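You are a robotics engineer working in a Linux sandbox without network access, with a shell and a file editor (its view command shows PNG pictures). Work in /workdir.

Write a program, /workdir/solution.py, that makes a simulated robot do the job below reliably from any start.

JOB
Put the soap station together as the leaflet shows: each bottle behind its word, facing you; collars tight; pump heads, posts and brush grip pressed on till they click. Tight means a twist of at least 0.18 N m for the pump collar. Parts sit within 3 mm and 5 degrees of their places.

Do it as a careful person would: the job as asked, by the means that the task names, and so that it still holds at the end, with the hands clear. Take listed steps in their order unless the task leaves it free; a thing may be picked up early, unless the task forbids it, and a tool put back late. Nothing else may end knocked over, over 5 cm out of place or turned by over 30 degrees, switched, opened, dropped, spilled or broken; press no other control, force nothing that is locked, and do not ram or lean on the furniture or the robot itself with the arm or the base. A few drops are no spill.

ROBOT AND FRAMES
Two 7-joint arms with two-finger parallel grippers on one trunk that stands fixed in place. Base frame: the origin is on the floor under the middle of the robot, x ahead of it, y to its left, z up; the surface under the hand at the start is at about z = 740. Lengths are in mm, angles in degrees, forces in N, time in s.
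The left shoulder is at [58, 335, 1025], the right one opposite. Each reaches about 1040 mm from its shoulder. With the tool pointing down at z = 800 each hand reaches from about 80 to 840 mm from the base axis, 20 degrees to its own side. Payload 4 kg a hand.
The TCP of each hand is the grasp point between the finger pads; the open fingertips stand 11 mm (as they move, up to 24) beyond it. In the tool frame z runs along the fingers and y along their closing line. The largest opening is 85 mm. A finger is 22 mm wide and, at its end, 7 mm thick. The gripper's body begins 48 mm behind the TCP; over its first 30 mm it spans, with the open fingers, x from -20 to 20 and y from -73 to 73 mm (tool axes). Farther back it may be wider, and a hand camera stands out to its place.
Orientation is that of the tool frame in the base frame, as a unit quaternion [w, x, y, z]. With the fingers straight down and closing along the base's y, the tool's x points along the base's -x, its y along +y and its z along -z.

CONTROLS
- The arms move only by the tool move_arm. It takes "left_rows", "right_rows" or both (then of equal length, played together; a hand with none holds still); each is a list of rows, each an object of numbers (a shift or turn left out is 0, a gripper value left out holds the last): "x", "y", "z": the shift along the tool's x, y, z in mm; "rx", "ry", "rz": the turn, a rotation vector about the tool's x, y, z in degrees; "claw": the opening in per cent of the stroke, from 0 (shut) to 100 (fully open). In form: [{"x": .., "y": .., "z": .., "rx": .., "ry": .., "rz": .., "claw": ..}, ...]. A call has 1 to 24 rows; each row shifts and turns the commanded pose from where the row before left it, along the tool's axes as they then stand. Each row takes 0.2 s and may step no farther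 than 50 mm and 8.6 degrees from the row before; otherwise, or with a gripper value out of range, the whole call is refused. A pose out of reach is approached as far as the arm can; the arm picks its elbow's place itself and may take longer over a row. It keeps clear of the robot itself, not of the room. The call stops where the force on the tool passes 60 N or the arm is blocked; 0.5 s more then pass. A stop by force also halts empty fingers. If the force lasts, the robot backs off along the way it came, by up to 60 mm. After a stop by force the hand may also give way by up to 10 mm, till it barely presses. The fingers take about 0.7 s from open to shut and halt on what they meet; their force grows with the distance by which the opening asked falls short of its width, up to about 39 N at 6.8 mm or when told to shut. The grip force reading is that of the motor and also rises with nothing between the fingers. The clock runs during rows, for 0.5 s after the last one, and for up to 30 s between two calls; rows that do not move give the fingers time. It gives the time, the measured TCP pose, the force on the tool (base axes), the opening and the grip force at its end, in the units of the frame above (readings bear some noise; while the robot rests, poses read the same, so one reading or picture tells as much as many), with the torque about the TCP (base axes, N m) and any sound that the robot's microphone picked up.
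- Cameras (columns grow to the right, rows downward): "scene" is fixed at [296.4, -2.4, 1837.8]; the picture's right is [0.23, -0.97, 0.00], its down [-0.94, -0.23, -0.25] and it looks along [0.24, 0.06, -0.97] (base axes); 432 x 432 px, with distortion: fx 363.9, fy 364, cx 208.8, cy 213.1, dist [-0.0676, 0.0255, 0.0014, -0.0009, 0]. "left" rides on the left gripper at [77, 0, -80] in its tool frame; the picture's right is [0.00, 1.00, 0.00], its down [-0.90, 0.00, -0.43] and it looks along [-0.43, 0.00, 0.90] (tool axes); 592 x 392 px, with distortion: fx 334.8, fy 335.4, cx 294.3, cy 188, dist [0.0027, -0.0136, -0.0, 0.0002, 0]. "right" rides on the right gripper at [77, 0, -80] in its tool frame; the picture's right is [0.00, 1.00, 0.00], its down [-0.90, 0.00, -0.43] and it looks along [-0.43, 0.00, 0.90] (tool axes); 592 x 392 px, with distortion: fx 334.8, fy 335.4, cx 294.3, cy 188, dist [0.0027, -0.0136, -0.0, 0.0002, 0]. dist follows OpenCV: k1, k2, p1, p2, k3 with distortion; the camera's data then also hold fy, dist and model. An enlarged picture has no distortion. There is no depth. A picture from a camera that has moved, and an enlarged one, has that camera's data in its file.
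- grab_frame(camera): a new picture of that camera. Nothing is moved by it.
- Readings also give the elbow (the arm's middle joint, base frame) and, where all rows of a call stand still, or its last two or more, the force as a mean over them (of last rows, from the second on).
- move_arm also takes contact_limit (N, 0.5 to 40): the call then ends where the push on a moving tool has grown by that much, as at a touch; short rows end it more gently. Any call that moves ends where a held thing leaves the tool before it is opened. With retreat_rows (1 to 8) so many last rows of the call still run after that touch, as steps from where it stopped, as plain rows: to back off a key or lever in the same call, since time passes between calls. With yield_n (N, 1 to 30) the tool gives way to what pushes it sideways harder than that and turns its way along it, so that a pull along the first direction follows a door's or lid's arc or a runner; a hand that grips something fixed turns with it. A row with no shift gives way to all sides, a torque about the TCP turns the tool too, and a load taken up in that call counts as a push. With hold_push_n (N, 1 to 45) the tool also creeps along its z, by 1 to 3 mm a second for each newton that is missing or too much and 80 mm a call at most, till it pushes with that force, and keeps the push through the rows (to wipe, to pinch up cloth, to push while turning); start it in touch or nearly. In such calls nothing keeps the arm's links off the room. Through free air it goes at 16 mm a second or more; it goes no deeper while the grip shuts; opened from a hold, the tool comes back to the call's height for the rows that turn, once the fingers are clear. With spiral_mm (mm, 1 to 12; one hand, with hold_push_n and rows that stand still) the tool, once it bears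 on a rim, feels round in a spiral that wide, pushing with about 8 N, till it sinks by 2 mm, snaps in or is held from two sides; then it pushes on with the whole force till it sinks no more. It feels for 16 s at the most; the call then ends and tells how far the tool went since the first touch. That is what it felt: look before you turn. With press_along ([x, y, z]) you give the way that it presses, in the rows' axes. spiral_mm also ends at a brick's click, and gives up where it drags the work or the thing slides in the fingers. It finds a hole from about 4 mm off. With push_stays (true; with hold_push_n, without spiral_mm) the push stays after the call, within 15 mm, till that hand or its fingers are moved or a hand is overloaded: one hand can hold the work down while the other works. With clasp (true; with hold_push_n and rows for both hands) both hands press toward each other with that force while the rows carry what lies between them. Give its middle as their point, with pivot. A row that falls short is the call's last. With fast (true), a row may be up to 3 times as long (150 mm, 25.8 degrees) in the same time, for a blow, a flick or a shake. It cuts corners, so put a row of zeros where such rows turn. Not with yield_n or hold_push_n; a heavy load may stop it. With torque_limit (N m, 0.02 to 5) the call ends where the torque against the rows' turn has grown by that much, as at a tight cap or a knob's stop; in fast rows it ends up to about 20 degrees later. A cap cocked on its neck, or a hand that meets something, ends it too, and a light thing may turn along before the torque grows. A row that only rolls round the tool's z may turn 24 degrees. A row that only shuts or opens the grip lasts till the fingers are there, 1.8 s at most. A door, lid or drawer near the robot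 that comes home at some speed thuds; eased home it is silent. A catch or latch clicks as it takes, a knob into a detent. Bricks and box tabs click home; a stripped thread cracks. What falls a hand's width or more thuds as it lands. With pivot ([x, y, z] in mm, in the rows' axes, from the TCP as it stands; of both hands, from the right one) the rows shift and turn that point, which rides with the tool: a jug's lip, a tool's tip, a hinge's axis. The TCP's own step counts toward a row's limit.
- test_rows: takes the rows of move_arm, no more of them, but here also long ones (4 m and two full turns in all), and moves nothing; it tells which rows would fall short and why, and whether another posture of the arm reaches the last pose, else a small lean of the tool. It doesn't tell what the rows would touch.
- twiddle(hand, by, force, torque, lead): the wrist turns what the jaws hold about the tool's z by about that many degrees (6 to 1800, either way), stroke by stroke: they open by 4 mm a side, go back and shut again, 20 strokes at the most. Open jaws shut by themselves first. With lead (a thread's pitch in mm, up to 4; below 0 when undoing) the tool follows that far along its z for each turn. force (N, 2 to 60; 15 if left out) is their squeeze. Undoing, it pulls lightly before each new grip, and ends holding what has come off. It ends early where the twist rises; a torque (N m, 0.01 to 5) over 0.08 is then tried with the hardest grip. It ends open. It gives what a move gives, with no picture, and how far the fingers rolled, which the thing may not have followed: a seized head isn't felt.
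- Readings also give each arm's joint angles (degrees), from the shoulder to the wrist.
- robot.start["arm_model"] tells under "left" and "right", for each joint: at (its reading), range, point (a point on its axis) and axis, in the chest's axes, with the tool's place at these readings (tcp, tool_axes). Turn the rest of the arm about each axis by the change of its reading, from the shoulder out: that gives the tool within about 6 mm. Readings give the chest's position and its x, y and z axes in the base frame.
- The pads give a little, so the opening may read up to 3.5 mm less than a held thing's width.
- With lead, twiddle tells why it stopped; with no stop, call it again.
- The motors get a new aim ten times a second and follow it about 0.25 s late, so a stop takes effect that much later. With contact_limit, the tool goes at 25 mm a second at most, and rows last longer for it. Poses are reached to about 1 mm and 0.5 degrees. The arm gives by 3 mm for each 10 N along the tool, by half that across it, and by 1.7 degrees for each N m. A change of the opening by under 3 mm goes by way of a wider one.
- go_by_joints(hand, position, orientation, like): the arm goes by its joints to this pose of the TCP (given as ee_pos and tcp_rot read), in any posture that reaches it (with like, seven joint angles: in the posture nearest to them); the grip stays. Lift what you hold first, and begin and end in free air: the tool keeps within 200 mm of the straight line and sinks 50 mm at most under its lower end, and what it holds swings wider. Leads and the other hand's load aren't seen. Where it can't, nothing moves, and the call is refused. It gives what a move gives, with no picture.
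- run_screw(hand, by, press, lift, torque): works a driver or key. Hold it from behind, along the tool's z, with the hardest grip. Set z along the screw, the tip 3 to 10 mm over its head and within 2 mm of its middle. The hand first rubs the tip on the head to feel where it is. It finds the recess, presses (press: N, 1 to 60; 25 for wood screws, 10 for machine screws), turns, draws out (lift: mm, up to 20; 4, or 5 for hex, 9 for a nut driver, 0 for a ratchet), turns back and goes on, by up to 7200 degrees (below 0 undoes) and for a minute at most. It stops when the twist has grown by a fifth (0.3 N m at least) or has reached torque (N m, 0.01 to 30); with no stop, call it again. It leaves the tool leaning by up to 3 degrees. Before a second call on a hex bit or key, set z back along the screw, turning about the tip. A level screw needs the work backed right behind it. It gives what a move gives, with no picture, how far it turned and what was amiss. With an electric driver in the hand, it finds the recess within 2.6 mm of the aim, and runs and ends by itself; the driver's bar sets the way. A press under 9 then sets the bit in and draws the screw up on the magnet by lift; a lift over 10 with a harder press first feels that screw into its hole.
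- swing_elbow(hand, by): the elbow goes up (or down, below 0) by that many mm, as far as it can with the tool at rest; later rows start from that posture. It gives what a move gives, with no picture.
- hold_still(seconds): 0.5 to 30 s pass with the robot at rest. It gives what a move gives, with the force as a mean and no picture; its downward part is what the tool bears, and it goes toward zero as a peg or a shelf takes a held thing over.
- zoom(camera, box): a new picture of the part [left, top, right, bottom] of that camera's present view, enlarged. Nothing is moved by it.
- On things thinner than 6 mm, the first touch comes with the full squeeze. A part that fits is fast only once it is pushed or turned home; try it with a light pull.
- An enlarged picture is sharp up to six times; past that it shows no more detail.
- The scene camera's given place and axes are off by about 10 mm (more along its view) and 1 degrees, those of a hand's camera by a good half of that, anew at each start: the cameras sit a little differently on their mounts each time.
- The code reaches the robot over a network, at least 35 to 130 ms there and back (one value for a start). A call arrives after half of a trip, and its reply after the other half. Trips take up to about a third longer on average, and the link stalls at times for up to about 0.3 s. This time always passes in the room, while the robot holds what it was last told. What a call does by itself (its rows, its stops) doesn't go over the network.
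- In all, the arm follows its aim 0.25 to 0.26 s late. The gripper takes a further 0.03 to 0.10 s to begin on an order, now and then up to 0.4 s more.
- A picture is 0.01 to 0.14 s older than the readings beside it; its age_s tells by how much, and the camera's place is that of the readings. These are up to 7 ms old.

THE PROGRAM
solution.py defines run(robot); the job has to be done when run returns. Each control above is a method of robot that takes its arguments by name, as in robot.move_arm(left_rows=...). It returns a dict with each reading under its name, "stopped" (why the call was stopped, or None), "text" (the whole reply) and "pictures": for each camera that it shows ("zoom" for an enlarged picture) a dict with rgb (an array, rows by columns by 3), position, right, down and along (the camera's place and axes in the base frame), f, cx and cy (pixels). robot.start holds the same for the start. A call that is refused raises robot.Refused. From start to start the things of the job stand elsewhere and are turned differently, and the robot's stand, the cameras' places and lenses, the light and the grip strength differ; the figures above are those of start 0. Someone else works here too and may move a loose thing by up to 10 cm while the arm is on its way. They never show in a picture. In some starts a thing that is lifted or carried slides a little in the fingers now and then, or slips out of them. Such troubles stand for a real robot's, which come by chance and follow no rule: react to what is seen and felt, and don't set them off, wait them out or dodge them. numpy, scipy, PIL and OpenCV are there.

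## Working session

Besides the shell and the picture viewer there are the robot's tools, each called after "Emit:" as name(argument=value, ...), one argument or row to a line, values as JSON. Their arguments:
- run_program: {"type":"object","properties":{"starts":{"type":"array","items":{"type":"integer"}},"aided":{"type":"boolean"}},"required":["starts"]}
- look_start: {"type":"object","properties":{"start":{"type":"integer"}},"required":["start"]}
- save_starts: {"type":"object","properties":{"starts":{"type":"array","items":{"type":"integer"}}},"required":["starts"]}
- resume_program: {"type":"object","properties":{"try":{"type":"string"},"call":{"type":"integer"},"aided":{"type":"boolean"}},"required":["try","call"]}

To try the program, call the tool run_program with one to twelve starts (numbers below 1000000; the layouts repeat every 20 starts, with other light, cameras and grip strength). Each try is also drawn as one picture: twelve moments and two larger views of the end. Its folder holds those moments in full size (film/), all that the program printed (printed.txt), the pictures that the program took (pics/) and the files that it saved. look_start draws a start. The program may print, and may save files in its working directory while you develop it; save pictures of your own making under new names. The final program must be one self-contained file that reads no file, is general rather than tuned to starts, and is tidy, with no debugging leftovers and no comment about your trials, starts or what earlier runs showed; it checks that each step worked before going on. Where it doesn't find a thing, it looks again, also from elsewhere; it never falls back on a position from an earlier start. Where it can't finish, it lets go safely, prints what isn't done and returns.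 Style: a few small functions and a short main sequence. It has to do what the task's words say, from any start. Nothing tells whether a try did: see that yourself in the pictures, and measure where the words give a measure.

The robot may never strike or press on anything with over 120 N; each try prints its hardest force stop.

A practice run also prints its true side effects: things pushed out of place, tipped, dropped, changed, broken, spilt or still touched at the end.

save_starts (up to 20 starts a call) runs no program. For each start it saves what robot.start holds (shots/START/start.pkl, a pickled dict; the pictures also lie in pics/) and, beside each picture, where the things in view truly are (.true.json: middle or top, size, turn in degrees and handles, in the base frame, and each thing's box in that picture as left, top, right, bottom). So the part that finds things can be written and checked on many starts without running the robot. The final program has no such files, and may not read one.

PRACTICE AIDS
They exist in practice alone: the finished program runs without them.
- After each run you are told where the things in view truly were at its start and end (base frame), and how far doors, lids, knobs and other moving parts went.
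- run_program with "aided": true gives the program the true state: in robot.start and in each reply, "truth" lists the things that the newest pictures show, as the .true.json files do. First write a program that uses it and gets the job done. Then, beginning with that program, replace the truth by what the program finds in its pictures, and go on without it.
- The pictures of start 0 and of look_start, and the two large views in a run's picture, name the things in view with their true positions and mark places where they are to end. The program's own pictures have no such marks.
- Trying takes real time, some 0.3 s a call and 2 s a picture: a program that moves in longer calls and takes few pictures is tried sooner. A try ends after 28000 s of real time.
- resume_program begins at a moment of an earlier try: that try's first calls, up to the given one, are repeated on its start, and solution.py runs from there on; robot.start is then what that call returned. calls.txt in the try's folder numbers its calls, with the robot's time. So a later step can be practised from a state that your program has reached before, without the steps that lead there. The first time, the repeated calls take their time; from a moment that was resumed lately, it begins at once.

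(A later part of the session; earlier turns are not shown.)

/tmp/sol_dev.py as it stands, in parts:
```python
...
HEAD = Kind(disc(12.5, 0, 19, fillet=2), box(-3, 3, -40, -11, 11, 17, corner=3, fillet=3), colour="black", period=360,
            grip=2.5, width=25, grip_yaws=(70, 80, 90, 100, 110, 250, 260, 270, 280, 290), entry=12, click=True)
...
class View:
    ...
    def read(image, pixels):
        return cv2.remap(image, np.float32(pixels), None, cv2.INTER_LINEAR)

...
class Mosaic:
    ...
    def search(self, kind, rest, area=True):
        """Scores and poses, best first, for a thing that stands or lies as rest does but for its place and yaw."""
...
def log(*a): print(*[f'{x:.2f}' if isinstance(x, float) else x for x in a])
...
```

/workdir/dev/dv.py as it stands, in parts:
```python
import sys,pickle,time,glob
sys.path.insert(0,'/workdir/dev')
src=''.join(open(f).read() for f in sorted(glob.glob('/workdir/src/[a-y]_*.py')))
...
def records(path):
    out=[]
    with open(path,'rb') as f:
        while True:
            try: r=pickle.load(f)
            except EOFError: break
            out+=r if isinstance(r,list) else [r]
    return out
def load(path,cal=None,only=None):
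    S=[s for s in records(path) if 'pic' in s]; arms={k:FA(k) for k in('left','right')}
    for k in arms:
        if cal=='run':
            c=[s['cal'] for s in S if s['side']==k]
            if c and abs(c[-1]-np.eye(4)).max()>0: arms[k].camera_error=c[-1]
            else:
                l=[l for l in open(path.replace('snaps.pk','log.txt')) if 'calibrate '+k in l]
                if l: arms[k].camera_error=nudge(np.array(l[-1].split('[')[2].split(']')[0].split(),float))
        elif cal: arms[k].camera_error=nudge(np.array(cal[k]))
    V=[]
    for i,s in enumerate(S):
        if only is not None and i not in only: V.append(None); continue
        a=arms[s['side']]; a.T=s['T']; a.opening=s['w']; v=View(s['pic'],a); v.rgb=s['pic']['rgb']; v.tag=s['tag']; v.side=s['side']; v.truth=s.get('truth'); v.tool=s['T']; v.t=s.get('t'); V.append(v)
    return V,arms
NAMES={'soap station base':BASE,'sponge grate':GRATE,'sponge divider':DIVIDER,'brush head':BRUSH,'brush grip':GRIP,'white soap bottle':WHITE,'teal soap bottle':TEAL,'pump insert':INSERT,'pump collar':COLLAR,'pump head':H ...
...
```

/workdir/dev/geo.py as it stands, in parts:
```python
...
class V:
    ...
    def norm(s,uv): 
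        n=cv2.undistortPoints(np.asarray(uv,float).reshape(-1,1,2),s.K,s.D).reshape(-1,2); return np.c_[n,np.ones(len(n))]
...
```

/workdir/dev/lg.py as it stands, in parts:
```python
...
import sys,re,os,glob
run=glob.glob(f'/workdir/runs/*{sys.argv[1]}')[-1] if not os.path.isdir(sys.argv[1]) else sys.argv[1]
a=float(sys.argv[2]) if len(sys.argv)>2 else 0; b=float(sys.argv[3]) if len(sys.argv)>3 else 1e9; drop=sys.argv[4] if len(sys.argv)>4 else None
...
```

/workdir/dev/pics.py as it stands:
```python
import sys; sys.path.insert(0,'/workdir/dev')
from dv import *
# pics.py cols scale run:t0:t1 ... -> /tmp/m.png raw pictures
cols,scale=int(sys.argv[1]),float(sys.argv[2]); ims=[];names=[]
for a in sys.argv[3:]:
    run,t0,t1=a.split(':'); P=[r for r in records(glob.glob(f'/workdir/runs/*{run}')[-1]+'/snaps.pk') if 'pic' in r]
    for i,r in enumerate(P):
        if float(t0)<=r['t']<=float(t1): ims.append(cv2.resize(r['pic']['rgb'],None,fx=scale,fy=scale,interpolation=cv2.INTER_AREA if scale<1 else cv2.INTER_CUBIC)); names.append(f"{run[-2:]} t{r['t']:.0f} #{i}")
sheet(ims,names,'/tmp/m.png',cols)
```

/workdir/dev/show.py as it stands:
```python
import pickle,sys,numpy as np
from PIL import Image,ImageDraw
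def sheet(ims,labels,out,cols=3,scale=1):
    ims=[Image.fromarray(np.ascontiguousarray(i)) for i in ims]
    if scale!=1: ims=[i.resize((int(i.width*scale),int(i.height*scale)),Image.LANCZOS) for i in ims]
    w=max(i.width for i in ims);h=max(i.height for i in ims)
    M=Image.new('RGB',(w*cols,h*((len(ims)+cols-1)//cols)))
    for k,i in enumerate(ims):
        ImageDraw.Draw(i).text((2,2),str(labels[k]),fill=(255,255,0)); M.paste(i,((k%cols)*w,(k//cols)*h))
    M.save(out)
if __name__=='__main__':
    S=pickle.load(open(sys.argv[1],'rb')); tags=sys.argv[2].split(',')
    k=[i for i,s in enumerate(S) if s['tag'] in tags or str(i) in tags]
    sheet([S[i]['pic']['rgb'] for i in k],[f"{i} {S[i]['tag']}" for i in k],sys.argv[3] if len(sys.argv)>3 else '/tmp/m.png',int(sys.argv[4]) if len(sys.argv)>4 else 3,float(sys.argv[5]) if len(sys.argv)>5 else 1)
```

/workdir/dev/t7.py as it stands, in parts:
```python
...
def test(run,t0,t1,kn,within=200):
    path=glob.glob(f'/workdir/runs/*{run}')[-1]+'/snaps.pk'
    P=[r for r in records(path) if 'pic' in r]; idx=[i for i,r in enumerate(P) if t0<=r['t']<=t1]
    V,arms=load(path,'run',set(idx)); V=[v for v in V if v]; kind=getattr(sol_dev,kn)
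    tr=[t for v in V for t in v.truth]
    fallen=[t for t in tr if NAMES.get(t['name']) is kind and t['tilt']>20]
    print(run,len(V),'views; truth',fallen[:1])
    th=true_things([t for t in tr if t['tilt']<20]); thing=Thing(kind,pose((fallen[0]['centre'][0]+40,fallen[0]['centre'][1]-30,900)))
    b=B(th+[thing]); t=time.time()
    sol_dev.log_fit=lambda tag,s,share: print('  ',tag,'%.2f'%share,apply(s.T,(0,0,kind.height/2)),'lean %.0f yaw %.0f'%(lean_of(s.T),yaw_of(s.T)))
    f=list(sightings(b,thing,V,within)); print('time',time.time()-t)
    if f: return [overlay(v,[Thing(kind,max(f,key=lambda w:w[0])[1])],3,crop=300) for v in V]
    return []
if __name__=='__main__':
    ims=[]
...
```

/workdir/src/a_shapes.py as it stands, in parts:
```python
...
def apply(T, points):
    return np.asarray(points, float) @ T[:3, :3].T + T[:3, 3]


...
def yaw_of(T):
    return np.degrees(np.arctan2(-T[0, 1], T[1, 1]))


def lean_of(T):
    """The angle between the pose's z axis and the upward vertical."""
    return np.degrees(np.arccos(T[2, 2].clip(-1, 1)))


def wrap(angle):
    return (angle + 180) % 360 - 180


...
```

```bash
cd /workdir && python dev/lg.py 017_start94 235 310 'again' | head -40; echo; python dev/lg.py 017_start91 520 590 | head -50
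```

```text
243 FIT hand GRIP 1.00 [520. 219.2 828.4] yaw 50.2 tilt 1.6 | off [0. 2.2 -2.6] true yaw -26.00 tilt 1
243 slide [-3.1 0.1 2.6 -0. 1.6 -0. ] 0.49 -0.45
243 FIT refit BRUSH 0.67 [520.3 219.1 774. ] yaw 50.5 tilt 0.0 | off [-0.7 0.1 0. ] true yaw 63.00 tilt 0
248 l [520.7 217.2 812.4] F [1.1 0.9 1.5] w 35.80 ['heard: snap', "TOUCH's line, as far along as the tool got"]
248 touch 0 [0.4 -0.5 1.7]
251 FIT seated GRIP 0.79 [519.9 220.2 799.9] yaw 50.5 tilt 0.4 | off [-1.1 1.2 -2.1] true yaw -26.00 tilt 0
251 off its seat [0.6 0.9 -1.1 -0.3 -0.3 0. ] [78.9]
251 STEP HANDS bottle
251 PLAN WHITE left 0.43 tilt -0.00 winds 217.97 211.09 cramp 0.02 0.02
259 FIT refit WHITE 0.81 [269.2 497. 795. ] yaw -13.8 tilt 0.0 | off [0.2 -1. 0. ] true yaw -104.00 tilt 0
267 l [269.6 497.7 945.6] F [-0.1 0.1 0.1] w 0.10 ['heard: thud, thud', 'the held thing left the tool; the commanded pose is now the measured one']
267 LOST WHITE
308 cpu 62.43

524 l [493.8 16. 883. ] F [-0.2 0.6 0.5] w 32.80 ["TOUCH's line, as far along as the tool got"]
524 touch 0 [-0.4 0.3 5. ]
526 l [494.1 16.2 882.9] F [0.3 -0.3 0.6] w 32.80 ["TOUCH's line, as far along as the tool got"]
526 touch 1 [-0.1 0.5 4.9]
529 l [492.3 15.1 882.9] F [0.3 -0.2 -0.4] w 32.80 ["TOUCH's line, as far along as the tool got"]
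529 touch 2 [-1.9 -0.3 4.8]
532 l [493.8 17.1 882.5] F [-1. -0.9 0.3] w 32.80 ["TOUCH's line, as far along as the tool got"]
532 touch 3 [-0.5 1.4 4.5]
536 l [494.4 15.1 882.5] F [0.2 0.6 -0.1] w 32.80 ["TOUCH's line, as far along as the tool got"]
536 touch 4 [0.2 -0.4 4.4]
540 l [494.4 16.1 882.4] F [-1. 0.1 0.2] w 32.80 ["TOUCH's line, as far along as the tool got"]
540 touch 5 [0.2 0.5 4.4]
543 l [493.2 16.8 882.6] F [-0.7 -0.1 0.3] w 32.80 ["TOUCH's line, as far along as the tool got"]
543 touch 6 [-1. 1.2 4.6]
546 l [494. 14.9 882.5] F [-0.1 0.9 0.2] w 32.80 ["TOUCH's line, as far along as the tool got"]
546 touch 7 [-0.1 -0.7 4.5]
550 l [494.8 16.1 882.3] F [-1.2 0.2 0.3] w 32.80 ["TOUCH's line, as far along as the tool got"]
550 touch 8 [0.5 0.5 4.3]
553 l [493. 16.5 882.4] F [-0.7 -0.4 0.3] w 32.80 ["TOUCH's line, as far along as the tool got"]
553 touch 9 [-1.1 0.9 4.4]
556 l [492.6 14.9 882.4] F [0.7 0.9 0.3] w 32.80 ["TOUCH's line, as far along as the tool got"]
556 touch 10 [-1.6 -0.7 4.4]
560 l [494.9 16.5 882.5] F [-1.4 0.2 1.1] w 32.80 ["TOUCH's line, as far along as the tool got"]
560 touch 11 [0.6 0.9 4.5]
563 l [495. 15.2 882.7] F [-3.6 0.3 0.2] w 32.80 ["TOUCH's line, as far along as the tool got"]
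563 touch 12 [0.7 -0.3 4.6]
566 l [495.1 17.2 882.5] F [-3.3 0. 0.5] w 32.80 ["TOUCH's line, as far along as the tool got"]
566 touch 13 [0.9 1.6 4.5]
569 l [493.2 17. 882.4] F [0.1 0.7 0.4] w 32.80 ["TOUCH's line, as far along as the tool got"]
569 touch 14 [-0.9 1.4 4.4]
573 l [492.7 15.1 882.4] F [0. 1.3 0.3] w 32.80 ["TOUCH's line, as far along as the tool got"]
573 touch 15 [-1.4 -0.5 4.4]
574 LOST COLLAR
580 l [346. 126.7 857.1] F [-0.9 -0.6 3.5] w 32.30 ['stops so far: 1, the hardest at 77 N', 'the force on the tool passed its limit at 77 N (the readings are from after the stop); the comman
581 l [344.8 128.7 945.5] F [-0.8 -0.2 -0.6] w 32.30 ['stops so far: 1, the hardest at 77 N']
582 l [340.9 131.3 944.2] F [0.5 -0.4 0.4] w 32.30 ['stops so far: 1, the hardest at 77 N']
584 l [345.3 127.4 857.4] F [0.3 0.3 3.8] w 32.30 ['stops so far: 2, the hardest at 81 N', 'the force on the tool passed its limit at 81 N (the readings are from after the stop); the command
584 cpu 78.95
```

```bash
cd /workdir && cat > dev/t8.py <<'E'
# true slides vs estimates: t8.py 'glob'
import sys,re; sys.path.insert(0,'/workdir/dev')
from dv import *
def tp(p,kind,near):
    c=apply(near,(0,-14.6*(kind is HEAD),kind.height/2)); ts=[t for t in p['truth'] or [] if NAMES.get(t['name']) is kind]
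    if not ts: return None
    t=min(ts,key=lambda t:norm(c-t['centre'])); return apply(inv(p['T']),t['centre']),wrap(t['yaw']-yaw_of(p['T'])),t['tilt']
def carries(pattern):
    for path in sorted(glob.glob('/workdir/runs/'+pattern+'/snaps.pk')):
        R=records(path); P=[r for r in R if 'pic' in r]; F=[r for r in R if 'fit' in r]
        L=open(path.replace('snaps.pk','log.txt')).read().split('\n'); SL=[i for i,l in enumerate(L) if '  slide ' in l]; k=0
        for i,f in enumerate(F):
            if f['fit']!='hand': continue
            kind=getattr(sol_dev,f['kind']); r=[g for g in F[:i] if g['fit']=='refit' and g['kind']==f['kind'] and g['n']<f['n']]
            r=[g for g in r if P[g['n']]['w']>kind.width+10][-1]
            a,b=P[r['n']+1],P[f['n']]; t1,t2=tp(a,kind,r['T']),tp(b,kind,f['T'])
            true=np.r_[b['T'][:3,:3]@(t2[0]-t1[0]),wrap(t2[1]-t1[1])*bool(kind.period),t2[2]] if t1 and t2 else np.full(5,np.nan)
            j=SL[k]; k+=1; w=L[j].split(']')[1].split(); touches=[]
            for l in L[j+1:]:
                if 'touch ' in l: touches.append(l.split(']')[0].split()[-1].strip('['))
                if 'STEP' in l or 'LOST' in l or 'seated' in l or 'again' in l: break
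            yield dict(path=path,run=path.split('/')[-2],t=b['t'],kind=kind,name=f['kind'],a=r['n']+1,b=f['n'],T0=r['T'],T=f['T'],true=true,gain=float(w[0]),loss=float(w[1]),slid='SLID' in L[j+1],touches=touches,
                est=b['T'][:3,:3]@(apply(inv(b['T'])@f['T'],(0,0,kind.height/2))-apply(inv(a['T'])@r['T'],(0,0,kind.height/2))),lean=lean_of(f['T']),share=f['share'],w=(a['w'],b['w']))
if __name__=='__main__':
    n=0
    for c in carries(sys.argv[1]):
        n+=1; real=norm(c['true'][:3])>2.4 or abs(c['true'][3])>2.5 or c['true'][4]>2
        if real or c['slid'] or len(c['touches'])>4: print(c['run'][-2:],int(c['t']),c['name'],'REAL' if real else '','true',c['true'].round(1),'est',c['est'].round(1),'%.0f s%.2f g%.2f l%.2f'%(c['lean'],c['share'],c['gain'],c['loss']),'SLID'*c['slid'],len(c['touches']),c['touches'][:1],c['touches'][-1:],c['w'])
    print(n)
E
python dev/t8.py '017*' | sed 's/  */ /g'; V=1 python dev/lg.py 017_start94 259 268 | cut -c1-150
```

```text
83 771 HEAD REAL true [ 1.6 -1.7 -0.8 -0.5 1. ] est [-0.5 0.6 -0.7] 3 s0.82 g0.00 l-0.01 2 ['7.'] ['0.7'] (24.6, 24.6)
84 284 DIVIDER true [-0.4 0.5 0.1 0.7 0. ] est [ 1.9 1.2 -6.8] 0 s0.93 g0.00 l0.12 10 ['21.7'] ['-0.3'] (5.8, 5.8)
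90 264 WHITE REAL true [-0.2 -2.4 -0.6 -0.3 1. ] est [-1.4 -0.3 0.2] 1 s0.70 g-0.03 l0.00 1 ['0.4'] ['0.4'] (52.2, 52.2)
90 704 HEAD REAL true [ 3.1 0.2 0.8 -0.5 0. ] est [-0.2 0.8 -0.2] 2 s0.94 g0.12 l0.02 2 ['6.9'] ['0.4'] (24.5, 24.5)
91 515 COLLAR REAL true [ 0.1 0.5 -3. 0. 1. ] est [-0.6 -2.5 -0.6] 1 s0.95 g0.79 l0.48 16 ['5.'] ['4.4'] (32.8, 32.8)
92 608 HEAD REAL true [ 1.3 -1.7 -1.2 -0.2 0. ] est [ 0.6 -0.2 0.6] 1 s0.85 g0.05 l-0.02 2 ['9.9'] ['0.4'] (24.3, 24.3)
93 252 GRATE REAL true [ 1.4 0.1 -2.2 -0.4 0. ] est [-0.6 -0.5 -2.8] 2 s0.65 g0.22 l-0.00 1 ['2.8'] ['2.8'] (24.0, 24.0)
93 277 DIVIDER REAL true [ 1. -0.6 -19. -0. 4. ] est [ 0. 0.2 -24. ] 0 s0.94 g0.94 l0.13 16 ['37.8'] ['38.1'] (6.1, 6.1)
93 328 DIVIDER REAL true [ 1. -0.6 -19.3 -1.1 4. ] est [ -0.1 0.3 -24. ] 0 s0.94 g0.63 l0.35 SLID 1 ['-1.4'] ['-1.4'] (6.1, 6.3)
93 439 GRIP true [-0.3 -0.4 -0.3 -0. 1. ] est [ 0.9 -0.7 -0.6] 7 s0.74 g0.23 l-0.23 16 ['54.5'] ['32.5'] (34.9, 34.9)
93 526 GRIP REAL true [ 0.1 -0.3 -2.7 -0. 0. ] est [-0.7 2.2 -5. ] 1 s0.95 g0.37 l0.20 SLID 1 ['-0.8'] ['-0.8'] (35.2, 35.2)
93 952 HEAD REAL true [ 0.8 -2.1 0.7 6.5 0. ] est [-0.5 0.3 0.4] 8 s0.65 g-0.02 l0.18 2 ['10.3'] ['0.6'] (24.3, 24.0)
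94 214 BRUSH REAL true [ 1. 1.9 -2.3 0. 3. ] est [-0.3 -2.1 -6.7] 0 s0.47 g-0.02 l0.15 2 ['4.'] ['3.9'] (49.6, 49.1)
95 132 GRATE REAL true [ 0.1 0.4 -4.2 -0.1 0. ] est [-0.6 0.4 -4.4] 2 s0.65 g0.24 l0.20 SLID 1 ['0.9'] ['0.9'] (24.1, 24.1)
95 185 BRUSH REAL true [ 0.5 -2.6 -2.7 0. 3. ] est [ 0.7 -2.2 -1.8] 0 s0.56 g0.06 l-0.16 16 ['4.6'] ['4.6'] (48.9, 48.9)
95 245 BRUSH REAL true [-1.2 -2.6 -2.5 0. 2. ] est [-0.6 -2.7 -2.8] 0 s0.50 g0.09 l0.08 1 ['3.4'] ['3.4'] (48.9, 48.9)
95 496 COLLAR true [ 0.6 -0.2 -0.4 -0. 1. ] est [-0.2 -2.7 1.8] 2 s0.81 g0.18 l-0.00 5 ['9.7'] ['1.5'] (33.7, 33.7)
96 321 GRATE REAL true [ 0.3 -0.9 -5.6 -0.3 0. ] est [-0.2 0.4 -6.3] 2 s0.67 g0.24 l0.34 SLID 1 ['-0.3'] ['-0.3'] (23.9, 23.9)
96 698 COLLAR REAL true [-3.9 -0.4 2.5 -0. 1. ] est [-8.4 -1.7 -2.7] 17 s0.46 g0.27 l0.60 SLID 16 ['8.'] ['7.9'] (32.9, 32.9)
96 766 COLLAR REAL true [-3.5 -2.8 2.1 0. 17. ] est [-2.7 -2.3 -4. ] 21 s0.63 g0.14 l-0.12 1 ['-2.'] ['-2.'] (32.9, 32.9)
96 821 COLLAR true [-1. 0.4 0.3 0. 0. ] est [-1. -1.5 2.1] 1 s0.83 g0.12 l0.16 5 ['9.1'] ['0.5'] (33.4, 33.4)
97 510 COLLAR true [ 0.7 -0.5 -0.4 0. 0. ] est [0.8 0.4 1. ] 2 s0.82 g0.20 l0.09 5 ['9.4'] ['0.4'] (33.6, 33.6)
97 727 POST true [-0.4 1.1 -0.3 -0. 1. ] est [0.4 0.4 0.1] 0 s0.77 g-0.03 l-0.03 5 ['14.1'] ['-8.1'] (14.7, 14.7)
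97 753 POST REAL true [-2.9 2.1 8.2 0. 12. ] est [ 1.5 0.1 -27.6] 3 s0.87 g0.49 l-0.01 1 ['-4.3'] ['-4.3'] (14.7, 14.6)
97 850 POST REAL true [ 1.2 -1.4 0.3 -0. 90. ] est [ 0.8 -0.2 0.3] 90 s0.96 g0.04 l-0.04 1 ['0.'] ['0.'] (14.3, 14.3)
97 903 POST REAL true [-0.8 -0.3 -2.3 0. 1. ] est [-0.6 -0.5 -0.5] 1 s0.84 g-0.01 l-0.02 1 ['1.1'] ['1.1'] (14.4, 14.4)
97 937 RAIL REAL true [-0.5 1.4 -2.2 0.9 1. ] est [-0.8 0. -2.7] 2 s0.97 g0.05 l0.05 7 ['15.4'] ['2.4'] (17.8, 17.8)
174
259 l [268.4 497.3 881.2] F [-0.4 -0.3 -0.2] w 67.80 j [-52 11 -15 132 4 38 -41]
259 move [268.3 497.5 882. ] err [-0.2 0.1 0.8 -0.2 -0.1 0.2]
259 picture 39
259 FIT refit WHITE 0.81 [269.2 497. 795. ] yaw -13.8 tilt 0.0 | off [0.2 -1. 0. ] true yaw -104.00 tilt 0
260 l [269.6 497. 874.5] F [0. 0.7 0.9] w 67.80 j [-52 12 -14 132 5 36 -43]
260 move [269.2 497. 876. ] err [0.1 0.4 1.5 -0.2 -0.1 -0.1]
263 l [268.9 496.5 826. ] F [-0.1 -0.9 0.3] w 67.80 j [-48 20 -11 136 9 25 -46]
263 move [269.2 497. 826. ] err [-0.5 -0.2 0. -0.1 -0.1 -0.1]
264 l [268.6 496.9 826.3] F [-0.5 -0.7 -0.2] w 51.90 j [-48 20 -11 136 9 25 -47]
264 picture 40
267 l [269.6 497.7 945.6] F [-0.1 0.1 0.1] w 0.10 j [-51 3 -13 124 1 53 -39] ['heard: thud, thud', 'the held thing left the tool; the commanded pose i
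267 move [269.6 496.6 945. ] err [1. -0.3 -0.6 0.4 0.2 -0.1]
267 LOST WHITE
```

```bash
cd /workdir && for a in "83 155 200" "90 615 640" "92 705 730"; do set -- $a; echo == $1; W=140 python dev/lg.py 017_start$1 $2 $3 'again 0.[0-2]|again 1|seat|hand|slide|touch' | head -9; done; echo; W=150 python dev/lg.py 017_start93 328 530 'touch ([3-9]|1[0-4]) |again 0.[0-2]|again 1|TOUCH' | head -50
```

```text
== 83
164 FIT refit GRIP 0.00 [387.3 176.6 756. ] yaw -1.6 tilt 0.0 | off [-41.7 40.6 0. ] true yaw -179.00 tilt 0
164 LOST GRIP
177 FIT again 0.59 GRIP 0.94 [445.9 120.1 756. ] yaw -3.2 tilt 0.0 | off [-0.1 1.1 0. ] true yaw -180.00 tilt 0
177 FIT again 0.44 GRIP 0.60 [445.7 120.3 768. ] yaw 117.3 tilt 180.0 | off [-0.3 1.3 12. ] true yaw -180.00 tilt 0
177 FIT again 0.39 GRIP 0.48 [445.7 120.7 756. ] yaw -155.2 tilt 180.0 | off [-0.3 1.7 0. ] true yaw -180.00 tilt 0
177 FIT again 0.36 GRIP 0.43 [445.5 119.6 757.8] yaw 111.2 tilt 90.0 | off [-0.5 0.6 1.8] true yaw -180.00 tilt 0
177 FIT again 0.30 GRIP 0.43 [446.1 119.8 768. ] yaw -1.7 tilt 0.0 | off [0.1 0.8 12. ] true yaw -180.00 tilt 0
177 PLAN GRIP left 0.22 tilt -0.00 winds 206.03 213.15 cramp 0.04 0.12
188 FIT refit GRIP 0.50 [446.3 120.1 756. ] yaw -3.2 tilt 0.0 | off [0.3 1.1 0. ] true yaw -180.00 tilt 0
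== 90
615 PLAN HEAD right 0.23 tilt -0.00 winds 187.83 182.90 cramp 0.02 0.11
623 FIT refit HEAD 0.00 [287.8 85.1 749.5] yaw -57.2 tilt 0.0 | off [-42.2 53.1 0.5] true yaw -46.00 tilt 0
623 LOST HEAD
== 92
709 PLAN RAIL left 0.37 tilt -0.00 winds 147.87 115.71 cramp 0.07 0.02
714 FIT refit RAIL 0.15 [418.2 -58.3 746. ] yaw 100.2 tilt 0.0 | off [36.2 -33.3 0. ] true yaw -80.00 tilt 0
714 LOST RAIL

328 FIT hand DIVIDER 0.94 [592.5 -313.5 800.3] yaw 91.5 tilt 0.3 | off [-1.5 -0.5 -4.7] true yaw -89.00 tilt 4
328 slide [-11.9 -0.1 20.9 0. 0.1 0.4] 0.63 0.35
328 SLID
335 touch 0 [1.1 -0.2 -1.4]
351 FIT again 0.64 DIVIDER 0.79 [594.3 -313.6 783. ] yaw 91.9 tilt 0.0 | off [-1.7 -0.6 0. ] true yaw -88.00 tilt 0
351 FIT again 0.47 DIVIDER 0.42 [595.6 -310.3 771. ] yaw 94.8 tilt 0.0 | off [-0.4 2.7 -12. ] true yaw -88.00 tilt 0
351 FIT again 0.32 DIVIDER 0.49 [577.3 -314. 783. ] yaw 91.6 tilt 0.0 | off [-18.7 -1. 0. ] true yaw -88.00 tilt 0
351 PLAN DIVIDER right 1.74 tilt 30.00 winds 180.45 218.58 cramp 0.59 0.06
361 FIT refit DIVIDER 0.92 [595.3 -314. 783. ] yaw 92.0 tilt 0.0 | off [-0.7 -1. 0. ] true yaw -88.00 tilt 0
371 FIT hand DIVIDER 0.93 [506.5 14.3 824.8] yaw 90.5 tilt 0.2 | off [-1.5 -0.7 -1.2] true yaw -89.00 tilt 0
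371 slide [-0.6 -0. 0.6 -0. -0.5 -0.1] 0.09 -0.12
371 FIT refit BASE 0.75 [521.4 -45.8 764. ] yaw -90.0 tilt 0.0 | off [-1.6 -1.8 0. ] true yaw -90.00 tilt 0
378 touch 0 [1.2 -0.1 -0.2]
380 FIT seated DIVIDER 0.93 [509.4 14.4 782.3] yaw 89.8 tilt 0.4 | off [-1.6 -1.6 -0.7] true yaw -90.00 tilt 0
380 off its seat [0.1 -0.7 -0.7 0.3 0.2 -0.2] [93.2]
380 STEP brush head
389 PLAN BRUSH left 0.60 tilt -0.00 winds 139.15 141.43 cramp 0.02 0.31
396 FIT refit BRUSH 0.77 [320.4 -252.2 762. ] yaw -7.0 tilt 0.0 | off [-0.6 1.8 0. ] true yaw 106.00 tilt 0
407 FIT hand BRUSH 0.80 [508.1 60.2 801.4] yaw 29.7 tilt 1.9 | off [-0.9 3.2 -0.6] true yaw 143.00 tilt 0
407 slide [-0.8 0. 1.1 -0. -2. -0. ] 0.22 -0.02
407 FIT refit BASE 0.59 [522.3 -43.1 764. ] yaw -90.2 tilt 0.0 | off [-0.7 0.9 0. ] true yaw -90.00 tilt 0
413 touch 0 [0.5 -0.7 0.2]
415 FIT seated BRUSH 0.74 [509.8 61.9 773.9] yaw 29.8 tilt 0.8 | off [-1.2 2.9 -0.1] true yaw 143.00 tilt 0
415 off its seat [0.1 -0. -0.1 0.8 -0.1 -0. ] [73.9]
415 STEP brush grip
424 PLAN GRIP right 0.72 tilt -0.00 winds 160.76 151.64 cramp 0.02 0.54
430 FIT refit GRIP 0.44 [409.7 -220.8 756. ] yaw -2.6 tilt 0.0 | off [-0.3 -0.8 0. ] true yaw 163.00 tilt 0
438 r [477.1 -36.7 870. ] F [0.3 -0.5 -0.3] w 34.90 ['right hand out of reach, approached as far as the arm can: row 8 (row 8: joint 1 at its end (1 i
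439 r [478.4 -36.2 869.5] F [-0.1 0.3 -0.3] w 34.90 ['right hand out of reach, approached as far as the arm can: row 1 (row 1: joint 1 at its end (1 i
439 FIT hand GRIP 0.74 [477.9 -36.7 858.7] yaw 18.9 tilt 7.4 | off [-0.1 -0.7 -0.3] true yaw -178.00 tilt 1
439 slide [1. 0. 0.4 -0. -7.8 -0.1] 0.23 -0.23
439 FIT refit BRUSH 0.95 [510.4 59.6 774. ] yaw 29.8 tilt 0.0 | off [-0.6 0.6 0. ] true yaw 143.00 tilt 0
441 r [479.1 -35.9 869.8] F [0.5 0.6 -0.2] w 34.90 ['right hand out of reach, approached as far as the arm can: row 1 (row 1: joint 1 at its end (1 is
443 r [482.6 -33.5 866.2] F [0.7 -0.3 -0.7] w 34.90 ['right hand out of reach, approached as far as the arm can: row 6 (row 6: joint 1 at its end (1 i
443 touch 0 [-27.8 -92.7 54.5]
444 r [486.3 -32.6 865.1] F [0.2 -0.6 -0.6] w 34.90 ['right hand out of reach, approached as far as the arm can: row 4 (row 4: joint 1 at its end (1 i
444 touch 1 [-24. -91.8 53.4]
445 r [487.7 -32. 865.3] F [0. -0.3 -0.7] w 34.90 ['right hand out of reach, approached as far as the arm can: row 1 (row 1: joint 1 at its end (1 is 
447 r [490.6 -31.2 863.4] F [0.7 -1. 0.3] w 34.90 ['right hand out of reach, approached as far as the arm can: row 4 (row 4: joint 1 at its end (1 is 
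447 touch 2 [-19.7 -90.1 51.7]
448 r [493.5 -30.5 862.7] F [0.4 0.2 0.1] w 34.90 ['right hand out of reach, approached as far as the arm can: row 4 (row 4: joint 1 at its end (1 is 
449 r [494.5 -29.5 862.7] F [0.2 -0.4 0.4] w 34.90 ['right hand out of reach, approached as far as the arm can: row 1 (row 1: joint 1 at its end (1 is
450 r [495. -28.8 860.4] F [0. 0.7 0. ] w 34.90 ['right hand out of reach, approached as far as the arm can: row 3 (row 3: joint 1 at its end (1 is at
452 r [498. -27.6 859.8] F [0.2 -0.5 -0.4] w 34.90 ['right hand out of reach, approached as far as the arm can: row 4 (row 4: joint 1 at its end (1 is
452 r [498.1 -27.7 859.8] F [-0.4 -0.2 -0.9] w 34.90 ['right hand out of reach, approached as far as the arm can: row 1 (row 1: joint 1 at its end (1 
454 r [499.2 -26.9 858.1] F [0.1 0.5 -0.2] w 34.90 ['right hand out of reach, approached as far as the arm can: row 3 (row 3: joint 1 at its end (1 is
455 r [501.2 -25.9 856.8] F [-0.1 -0.3 0.7] w 34.90 ['right hand out of reach, approached as far as the arm can: row 3 (row 3: joint 1 at its end (1 i
456 r [502.5 -25.5 857. ] F [-0.7 0.5 -0.4] w 34.90 ['right hand out of reach, approached as far as the arm can: row 1 (row 1: joint 1 at its end (1 i
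457 r [504.7 -25.3 855.9] F [-0.6 -0.5 -1. ] w 34.90 ['right hand out of reach, approached as far as the arm can: row 4 (row 4: joint 1 at its end (1 
458 r [504.9 -24.3 855.6] F [-0.3 0. 0.6] w 34.90 ['right hand out of reach, approached as far as the arm can: row 1 (row 1: joint 1 at its end (1 is Exception ignored on flushing sys.stdout:
BrokenPipeError: [Errno 32] Broken pipe
```

```bash
cd /workdir && V=1 python dev/lg.py 017_start93 380 440 'move|FIT|picture' | cut -c1-330 | sed 's/F \[[^]]*\]//' | awk 'NR<40' | cut -c1-260 | tail -22; python - <<'E'
import pickle,glob
s=pickle.load(open(glob.glob('/workdir/shots/*/start.pkl')[0],'rb'))
print(s['arm_model']['right']['range'], s['arm_model']['left']['range'])
E
grep -c "out of reach" runs/01[67]*/log.txt | grep -v ":0"; grep -h "would fall short" runs/01[67]*/log.txt | sed 's/.*would fall short//' | cut -c1-150 | head -20
```

```text
407 l [508.8 58.3 816.2]  w 49.60 j [15 47 -29 87 26 53 19]
407 slide [-0.8 0. 1.1 -0. -2. -0. ] 0.22 -0.02
410 l [510.6 61.7 808.1]  w 49.60 j [14 48 -28 88 26 52 19]
413 l [510.4 61.2 788.3]  w 49.60 j [15 49 -27 88 27 49 18] ["TOUCH's line, as far along as the tool got"]
413 touch 0 [0.5 -0.7 0.2]
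414 l [510.4 61.2 788.3]  w 59.80 j [15 49 -27 88 27 49 18]
415 l [510.2 60.3 828.8]  w 59.80 j [14 46 -29 87 25 54 19]
415 off its seat [0.1 -0. -0.1 0.8 -0.1 -0. ] [73.9]
415 STEP brush grip
420 l [508.3 59.7 915.6]  w 59.80 j [13 40 -32 81 21 66 23]
424 l [331. 499.7 1062.1]  w 59.80 j [-38 2 -6 102 0 76 39]
424 test right 10 every row is in reach
424 PLAN GRIP right 0.72 tilt -0.00 winds 160.76 151.64 cramp 0.02 0.54
428 r [410.7 -220.8 913.3]  w 52.00 j [145 -39 102 114 44 65 -24]
430 r [409.3 -220.9 804.5]  w 52.00 j [153 -48 117 122 60 51 -36]
431 r [410.5 -221.5 799.2]  w 52.00 j [154 -49 118 122 61 50 -37]
433 r [410.3 -221.6 766.6]  w 52.00 j [156 -52 122 123 67 47 -42]
434 r [410.3 -221.7 766.7]  w 34.90 j [156 -52 122 123 67 47 -40]
436 r [410.2 -221.6 870. ]  w 34.90 j [147 -43 107 118 49 59 -28]
438 r [477.1 -36.7 870. ]  w 34.90 j [175 -67 94 90 67 86 -25] ['right hand out of reach, approached as far as the arm can: row 8 (row 8: joint 1 at its end (1 is at the sho
439 r [478.4 -36.2 869.5]  w 34.90 j [175 -68 93 90 68 86 -25] ['right hand out of reach, approached as far as the arm can: row 1 (row 1: joint 1 at its end (1 is at the sho
439 slide [1. 0. 0.4 -0. -7.8 -0.1] 0.23 -0.23
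[[-175.0, 175.0], [-126.0, 126.0], [-175.0, 175.0], [2.0, 145.0], [-175.0, 175.0], [-117.0, 117.0], [-175.0, 175.0]] [[-175.0, 175.0], [-126.0, 126.0], [-175.0, 175.0], [2.0, 145.0], [-175.0, 175.0], [-117.0, 117.0], [-175.0, 175.0]]
runs/017_start93/log.txt:28
: row 8, 9 (row 8: joint 1 at its end (1 is at the shoulder); short by 100.0 mm and 11.0 degrees; another posture of the arm reaches the last pose)
: row 8, 9 (row 8: joint 1 at its end (1 is at the shoulder); short by 101.0 mm and 10.0 degrees; another posture of the arm reaches the last pose)
: row 7, 8 (row 7: joint 1 at its end (1 is at the shoulder); short by 100.0 mm and 11.0 degrees; another posture of the arm reaches the last pose)
: row 8, 9 (row 8: joint 1 at its end (1 is at the shoulder); short by 100.0 mm and 4.0 degrees; another posture of the arm reaches the last pose)
: row 8, 9 (row 8: joint 1 at its end (1 is at the shoulder); short by 100.0 mm and 4.0 degrees; another posture of the arm reaches the last pose)
: row 8, 9 (row 8: joint 1 at its end (1 is at the shoulder); short by 103.0 mm and 10.0 degrees; another posture of the arm reaches the last pose)
: row 8, 9 (row 8: joint 1 at its end (1 is at the shoulder); short by 103.0 mm and 4.0 degrees; another posture of the arm reaches the last pose)
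: row 8, 9 (row 8: joint 1 at its end (1 is at the shoulder); short by 101.0 mm and 18.0 degrees; another posture of the arm reaches the last pose)
```

```bash
cd /workdir && python - <<'E'
import re,glob,numpy as np
for f in sorted(glob.glob('runs/01[67]*/log.txt')):
    J={'l':[],'r':[]}
    for l in open(f):
        m=re.match(r'\s*(\d+)\s+([lr]) \[([^\]]*)\].* j \[([^\]]*)\]',l)
        if m: J[m[2]].append([float(m[1]),*map(float,m[3].split()),*map(float,m[4].split())])
    out=[]
    for s,a in J.items():
        a=np.array(a)[2:]; sg=1 if s=='l' else -1
        b=np.degrees(np.arctan2(a[:,2]-335*sg,a[:,1]-58)); d=a[:,4]+sg*b
        bad=(a[:,5]<0)
        out.append(f"{s}: j1+b {d.min():.0f}..{d.max():.0f} j2min {a[:,5].min():.0f} j3 {a[:,6].min():.0f}..{a[:,6].max():.0f} neg {bad.sum():3d}"+(f" first t{a[bad][0,0]:.0f} {a[bad][0,1:4].round()}" if bad.any() else ''))
    print(f[5:16],' | '.join(out))
E
```

```text
016_start62 l: j1+b -40..19 j2min 1 j3 -59..21 neg   0 | r: j1+b -41..19 j2min 1 j3 -59..21 neg   0
016_start64 l: j1+b -33..9 j2min 3 j3 -55..14 neg   0 | r: j1+b -42..28 j2min -13 j3 -57..25 neg   2 first t296 [ 326. -418. 1083.]
016_start65 l: j1+b -53..15 j2min 1 j3 -47..20 neg   0 | r: j1+b -44..34 j2min 2 j3 -50..37 neg   0
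016_start66 l: j1+b -52..43 j2min 1 j3 -68..46 neg   0 | r: j1+b -24..45 j2min 1 j3 -44..49 neg   0
016_start67 l: j1+b -24..72 j2min 0 j3 -45..75 neg   0 | r: j1+b -61..28 j2min 1 j3 -65..30 neg   0
016_start69 l: j1+b -14..-14 j2min 2 j3 -13..-13 neg   0 | r: j1+b -13..-13 j2min 2 j3 -12..-12 neg   0
016_start70 l: j1+b -64..43 j2min 1 j3 -71..46 neg   0 | r: j1+b -38..47 j2min 1 j3 -62..50 neg   0
016_start71 l: j1+b -63..10 j2min 2 j3 -89..14 neg   0 | r: j1+b -44..23 j2min 2 j3 -62..21 neg   0
016_start72 l: j1+b -50..30 j2min 1 j3 -60..33 neg   0 | r: j1+b -34..13 j2min 2 j3 -56..18 neg   0
016_start73 l: j1+b -41..17 j2min 1 j3 -52..19 neg   0 | r: j1+b -27..46 j2min 1 j3 -51..49 neg   0
016_start76 l: j1+b -36..16 j2min 2 j3 -43..30 neg   0 | r: j1+b -22..14 j2min 2 j3 -44..23 neg   0
016_start79 l: j1+b -20..12 j2min 2 j3 -39..23 neg   0 | r: j1+b -15..-15 j2min 2 j3 -14..-14 neg   0
017_start83 l: j1+b -62..16 j2min 2 j3 -63..23 neg   0 | r: j1+b -33..52 j2min 0 j3 -51..55 neg   0
017_start84 l: j1+b -49..30 j2min 1 j3 -62..32 neg   0 | r: j1+b -47..75 j2min -6 j3 -56..81 neg   1 first t182 [ 293. -256.  998.]
017_start89 l: j1+b -68..27 j2min 0 j3 -96..30 neg   0 | r: j1+b -68..57 j2min 0 j3 -98..61 neg   0
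017_start90 l: j1+b -55..39 j2min 1 j3 -71..41 neg   0 | r: j1+b -37..39 j2min 1 j3 -57..42 neg   0
017_start91 l: j1+b -55..12 j2min 2 j3 -82..16 neg   0 | r: j1+b -42..38 j2min 1 j3 -62..41 neg   0
017_start92 l: j1+b -49..13 j2min 1 j3 -58..16 neg   0 | r: j1+b -32..51 j2min 1 j3 -54..54 neg   0
017_start93 l: j1+b -42..13 j2min 1 j3 -54..16 neg   0 | r: j1+b -41..141 j2min -75 j3 -53..132 neg  47 first t388 [ 327. -500. 1058.]
017_start94 l: j1+b -36..15 j2min -5 j3 -59..23 neg   4 first t269 [ 271.  498. 1020.] | r: j1+b -33..51 j2min 0 j3 -53..53 neg   0
017_start95 l: j1+b -67..2 j2min -2 j3 -100..3 neg   2 first t12 [ 344.  279. 1066.] | r: j1+b -71..1 j2min -2 j3 -102..1 neg   1 first t48 [ 347. -294. 1064.]
017_start96 l: j1+b -41..31 j2min 2 j3 -53..41 neg   0 | r: j1+b -34..49 j2min 1 j3 -50..52 neg   0
017_start97 l: j1+b -34..45 j2min 1 j3 -53..48 neg   0 | r: j1+b -22..77 j2min 0 j3 -40..79 neg   0
017_start99 l: j1+b -21..43 j2min 1 j3 -42..46 neg   0 | r: j1+b -19..29 j2min 1 j3 -36..32 neg   0
```

```bash
cd /workdir && cat > dev/t9.py <<'E'
# touch sequences by kind
import sys,re,glob,collections
D=collections.defaultdict(list)
for f in sorted(glob.glob('/workdir/runs/'+sys.argv[1]+'/log.txt')):
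    cur=None
    for l in open(f):
        m=re.search(r'FIT hand (\w+)',l)
        if m: cur=[]; D[m[1]].append(cur)
        m=re.search(r'touch \d+ \[(.*)\]',l)
        if m and cur is not None: cur.append(float(m[1].split()[2]))
for k,v in D.items(): print(k,' | '.join(' '.join('%g'%x for x in (s if len(s)<9 else s[:2]+[999]+s[-2:])) for s in v))
E
python dev/t9.py '017*'; V=1 python dev/lg.py 017_start97 727 746 'move|picture|slide' | sed 's/ j \[[^]]*\]//; s/\["TOUCH.*/T/' | cut -c1-130; V=1 python dev/lg.py 017_start96 686 699 'move|picture' | sed 's/ j \[[^]]*\]//; s/\["TOUCH.*/T/' | cut -c1-130; python dev/pics.py 3 1 017_start96:686:699
```

```text
BRUSH -0.3 | -0.2 | -0.2 | -0.2 | -0.2 | 0.1 | 0.4 | -0.3 | 0.2 | 4 3.9 | 4.6 4.4 999 4.7 4.6 | 3.4 | 0.3 | -0.5 | 0.2
GRIP 0.6 | 0.8 | 11.1 1.3 | 9.1 1.2 | 10.7 9.9 0.9 | 0.8 | 1.1 | 0.2 | 54.5 53.4 999 33.5 32.5 | -0 | -0.8 | 1.7 | 11.2 1.4 | -0.5 | 0.9 | 10.1 0.2
GRATE 0.7 | 0.5 | 0.1 | -0 | -0.2 | 0.4 | 2.8 | 22.2 22.2 0.4 | 0.9 | -0.3 | -0.1 | 0.4
DIVIDER 0.4 | 21.7 21.2 999 21.4 -0.3 | 21.3 0.5 | -0.4 | 0 | -0.3 | 37.8 38.1 999 37.4 38.1 | -1.4 | -0.2 | 0.2 | -0 | 0.5 | 20.7 0
WHITE 0.1 | 21.4 21.6 0.6 | 0.4 | 0.4 | 0.2 | 0.1 | 0.3 | -0.3 | 0.2 | -0.2
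TEAL 0.9 | -0.3 | 0.4 | 0.1 | 0.9 | 0.4 | 0.5 | 0.9 | -0 | 0.9 | -0.6 | -0.2
INSERT 0.2 | -0.3 | 0.7 | 0.5 | -0.3 | 0.2 | -0.1 | 0.2 | -0.5 | 0.2 | -0.2 | -0.2 | -0.2 | 0.2 | 0.1 | 0.2 | -0.2 | -0.4 | -0.5 | -0.1
COLLAR 9.7 9.6 9.3 1 | 7.4 0.8 | 7.2 6.7 7 0.7 | 1 | 9.1 1.5 | 7 6.3 0.3 | 7.3 1.8 | 7.5 0.6 | 7.9 7.9 7.8 0.7 | 5 4.9 999 4.4 4.4 | 0.9 | 0.7 | 1.1 | 9.3 9 0.9 | 9.7 7.4 7.3 7.3 1.5 | 8.8 8.6 8.8 0.6 | 0.6 | 8 8.1 999 7.8 7.9 | -2 | 9.1 9.1 8.9 9.1 0.5 | 10 1.6 | 9.4 9.3 9.3 9.2 0.4 | 0
HEAD 6.5 0.4 | 7 0.7 | -0.4 | 0.2 | 10.3 0.6 | 6.8 0.5 | -0.1 | 6.2 0.4 | 11.3 0.1 | 9.5 0.6 | 6.9 0.4 | 9.9 0.4 | 7.1 0.9 | 0.2 | 6.7 0.3 | 10.3 0.6 | 6.9 0.8 | 9 -0.1 | -0.6 | 7 0.9 | 10.7 1.2 | 6.5 -0.2 | 7.1 0.9
POST 0.6 -0.3 | 11.5 -0.6 | 14.1 13.2 0.2 | 0.1 | 0.6 | 0.2 | 1.4 0.4 | 0.6 | 1.2 -0.1 | 11 -0.9 | -0.5 | 1.8 | 0.9 -0.4 | -0 | 0.3 | 1.1 -0.1 | 14.1 13.8 13.6 -1 -8.1 | -4.3 | 1.6 0.2 | 0 | 1.1
RAIL 0 | 0 | -0.4 | -0.2 | -0.2 | -0.2 | 12.8 12.7 0.1 | 0.3 | 15.4 15.4 15.6 15.5 15.5 15.4 2.4
727 l [695. 212.4 910.7] F [-0.1 -0.3 0.5] w 14.70
727 FIT hand POST 0.77 [701.9 211.7 867.4] yaw 35.0 tilt 0.3 | off [0.9 -1.3 0.4] true yaw 119.00 tilt 1
727 FIT refit BASE 0.65 [658.5 66.6 764. ] yaw -85.5 tilt 0.0 | off [0.5 -1.4 0. ] true yaw -86.00 tilt 0
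729 l [692.6 207.5 901.5] F [0.4 0.7 -0.5] w 14.70
732 l [691.2 207.6 889.6] F [0. 0.7 0.3] w 14.70 T
732 touch 0 [-1. -2.1 14.1]
734 l [696.6 207.8 889.3] F [0.3 -0.3 1.1] w 14.70 T
734 touch 1 [4.8 -1.9 13.8]
735 l [692. 206.6 891.6] F [-0.1 0.1 -1.2] w 14.70
738 l [695.9 206.3 889. ] F [-0.1 0.1 0.1] w 14.70 T
738 touch 2 [5.1 -3.6 13.6]
739 l [692. 205.3 891.5] F [0.5 0.4 -0.4] w 14.70
743 l [695.4 206.7 874.4] F [-0.1 -0.1 12.6] w 14.70
743 touch 3 [4. -3. -1.]
745 l [694.9 205.8 867.4] F [1.5 0.1 15.6] w 14.60
745 touch 4 [3.3 -3.3 -8.1]
745 LOST POST
687 r [438. 239.3 793.6] F [0.2 -0.3 0.7] w 50.00
687 FIT refit COLLAR 0.66 [440.9 242.7 749. ] yaw -1.0 tilt 0.0 | off [0.9 -0.3 0. ] true yaw 101.00 tilt 0
688 r [438.9 240.1 788.4] F [-0.7 -0.4 0.6] w 50.00
690 r [437.5 239.6 766.8] F [-0.2 -0.9 0.6] w 50.00
691 r [437.5 239.5 766.6] F [-0.6 -0.2 -0.1] w 32.90
694 r [437.5 240.2 945.5] F [0. -0.1 -0.6] w 32.90
697 r [580.9 -41.1 944.9] F [0.2 0.8 -0.2] w 32.90
698 r [580.5 -40.9 942.1] F [-0.3 -0.8 -0.4] w 32.90
698 FIT hand COLLAR 0.46 [577.7 -41.6 921.8] yaw -27.9 tilt 16.5 | off [-4.3 -0.6 -5.2] true yaw 71.00 tilt 1
698 slide [-3.3 0.2 1.3 -0.2 -16.4 -0.8] 0.27 0.60
698 SLID
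698 FIT refit WHITE 0.76 [586.3 -37.9 807. ] yaw -89.1 tilt 0.0 | off [0.3 0.1 0. ] true yaw -89.00 tilt 0
```

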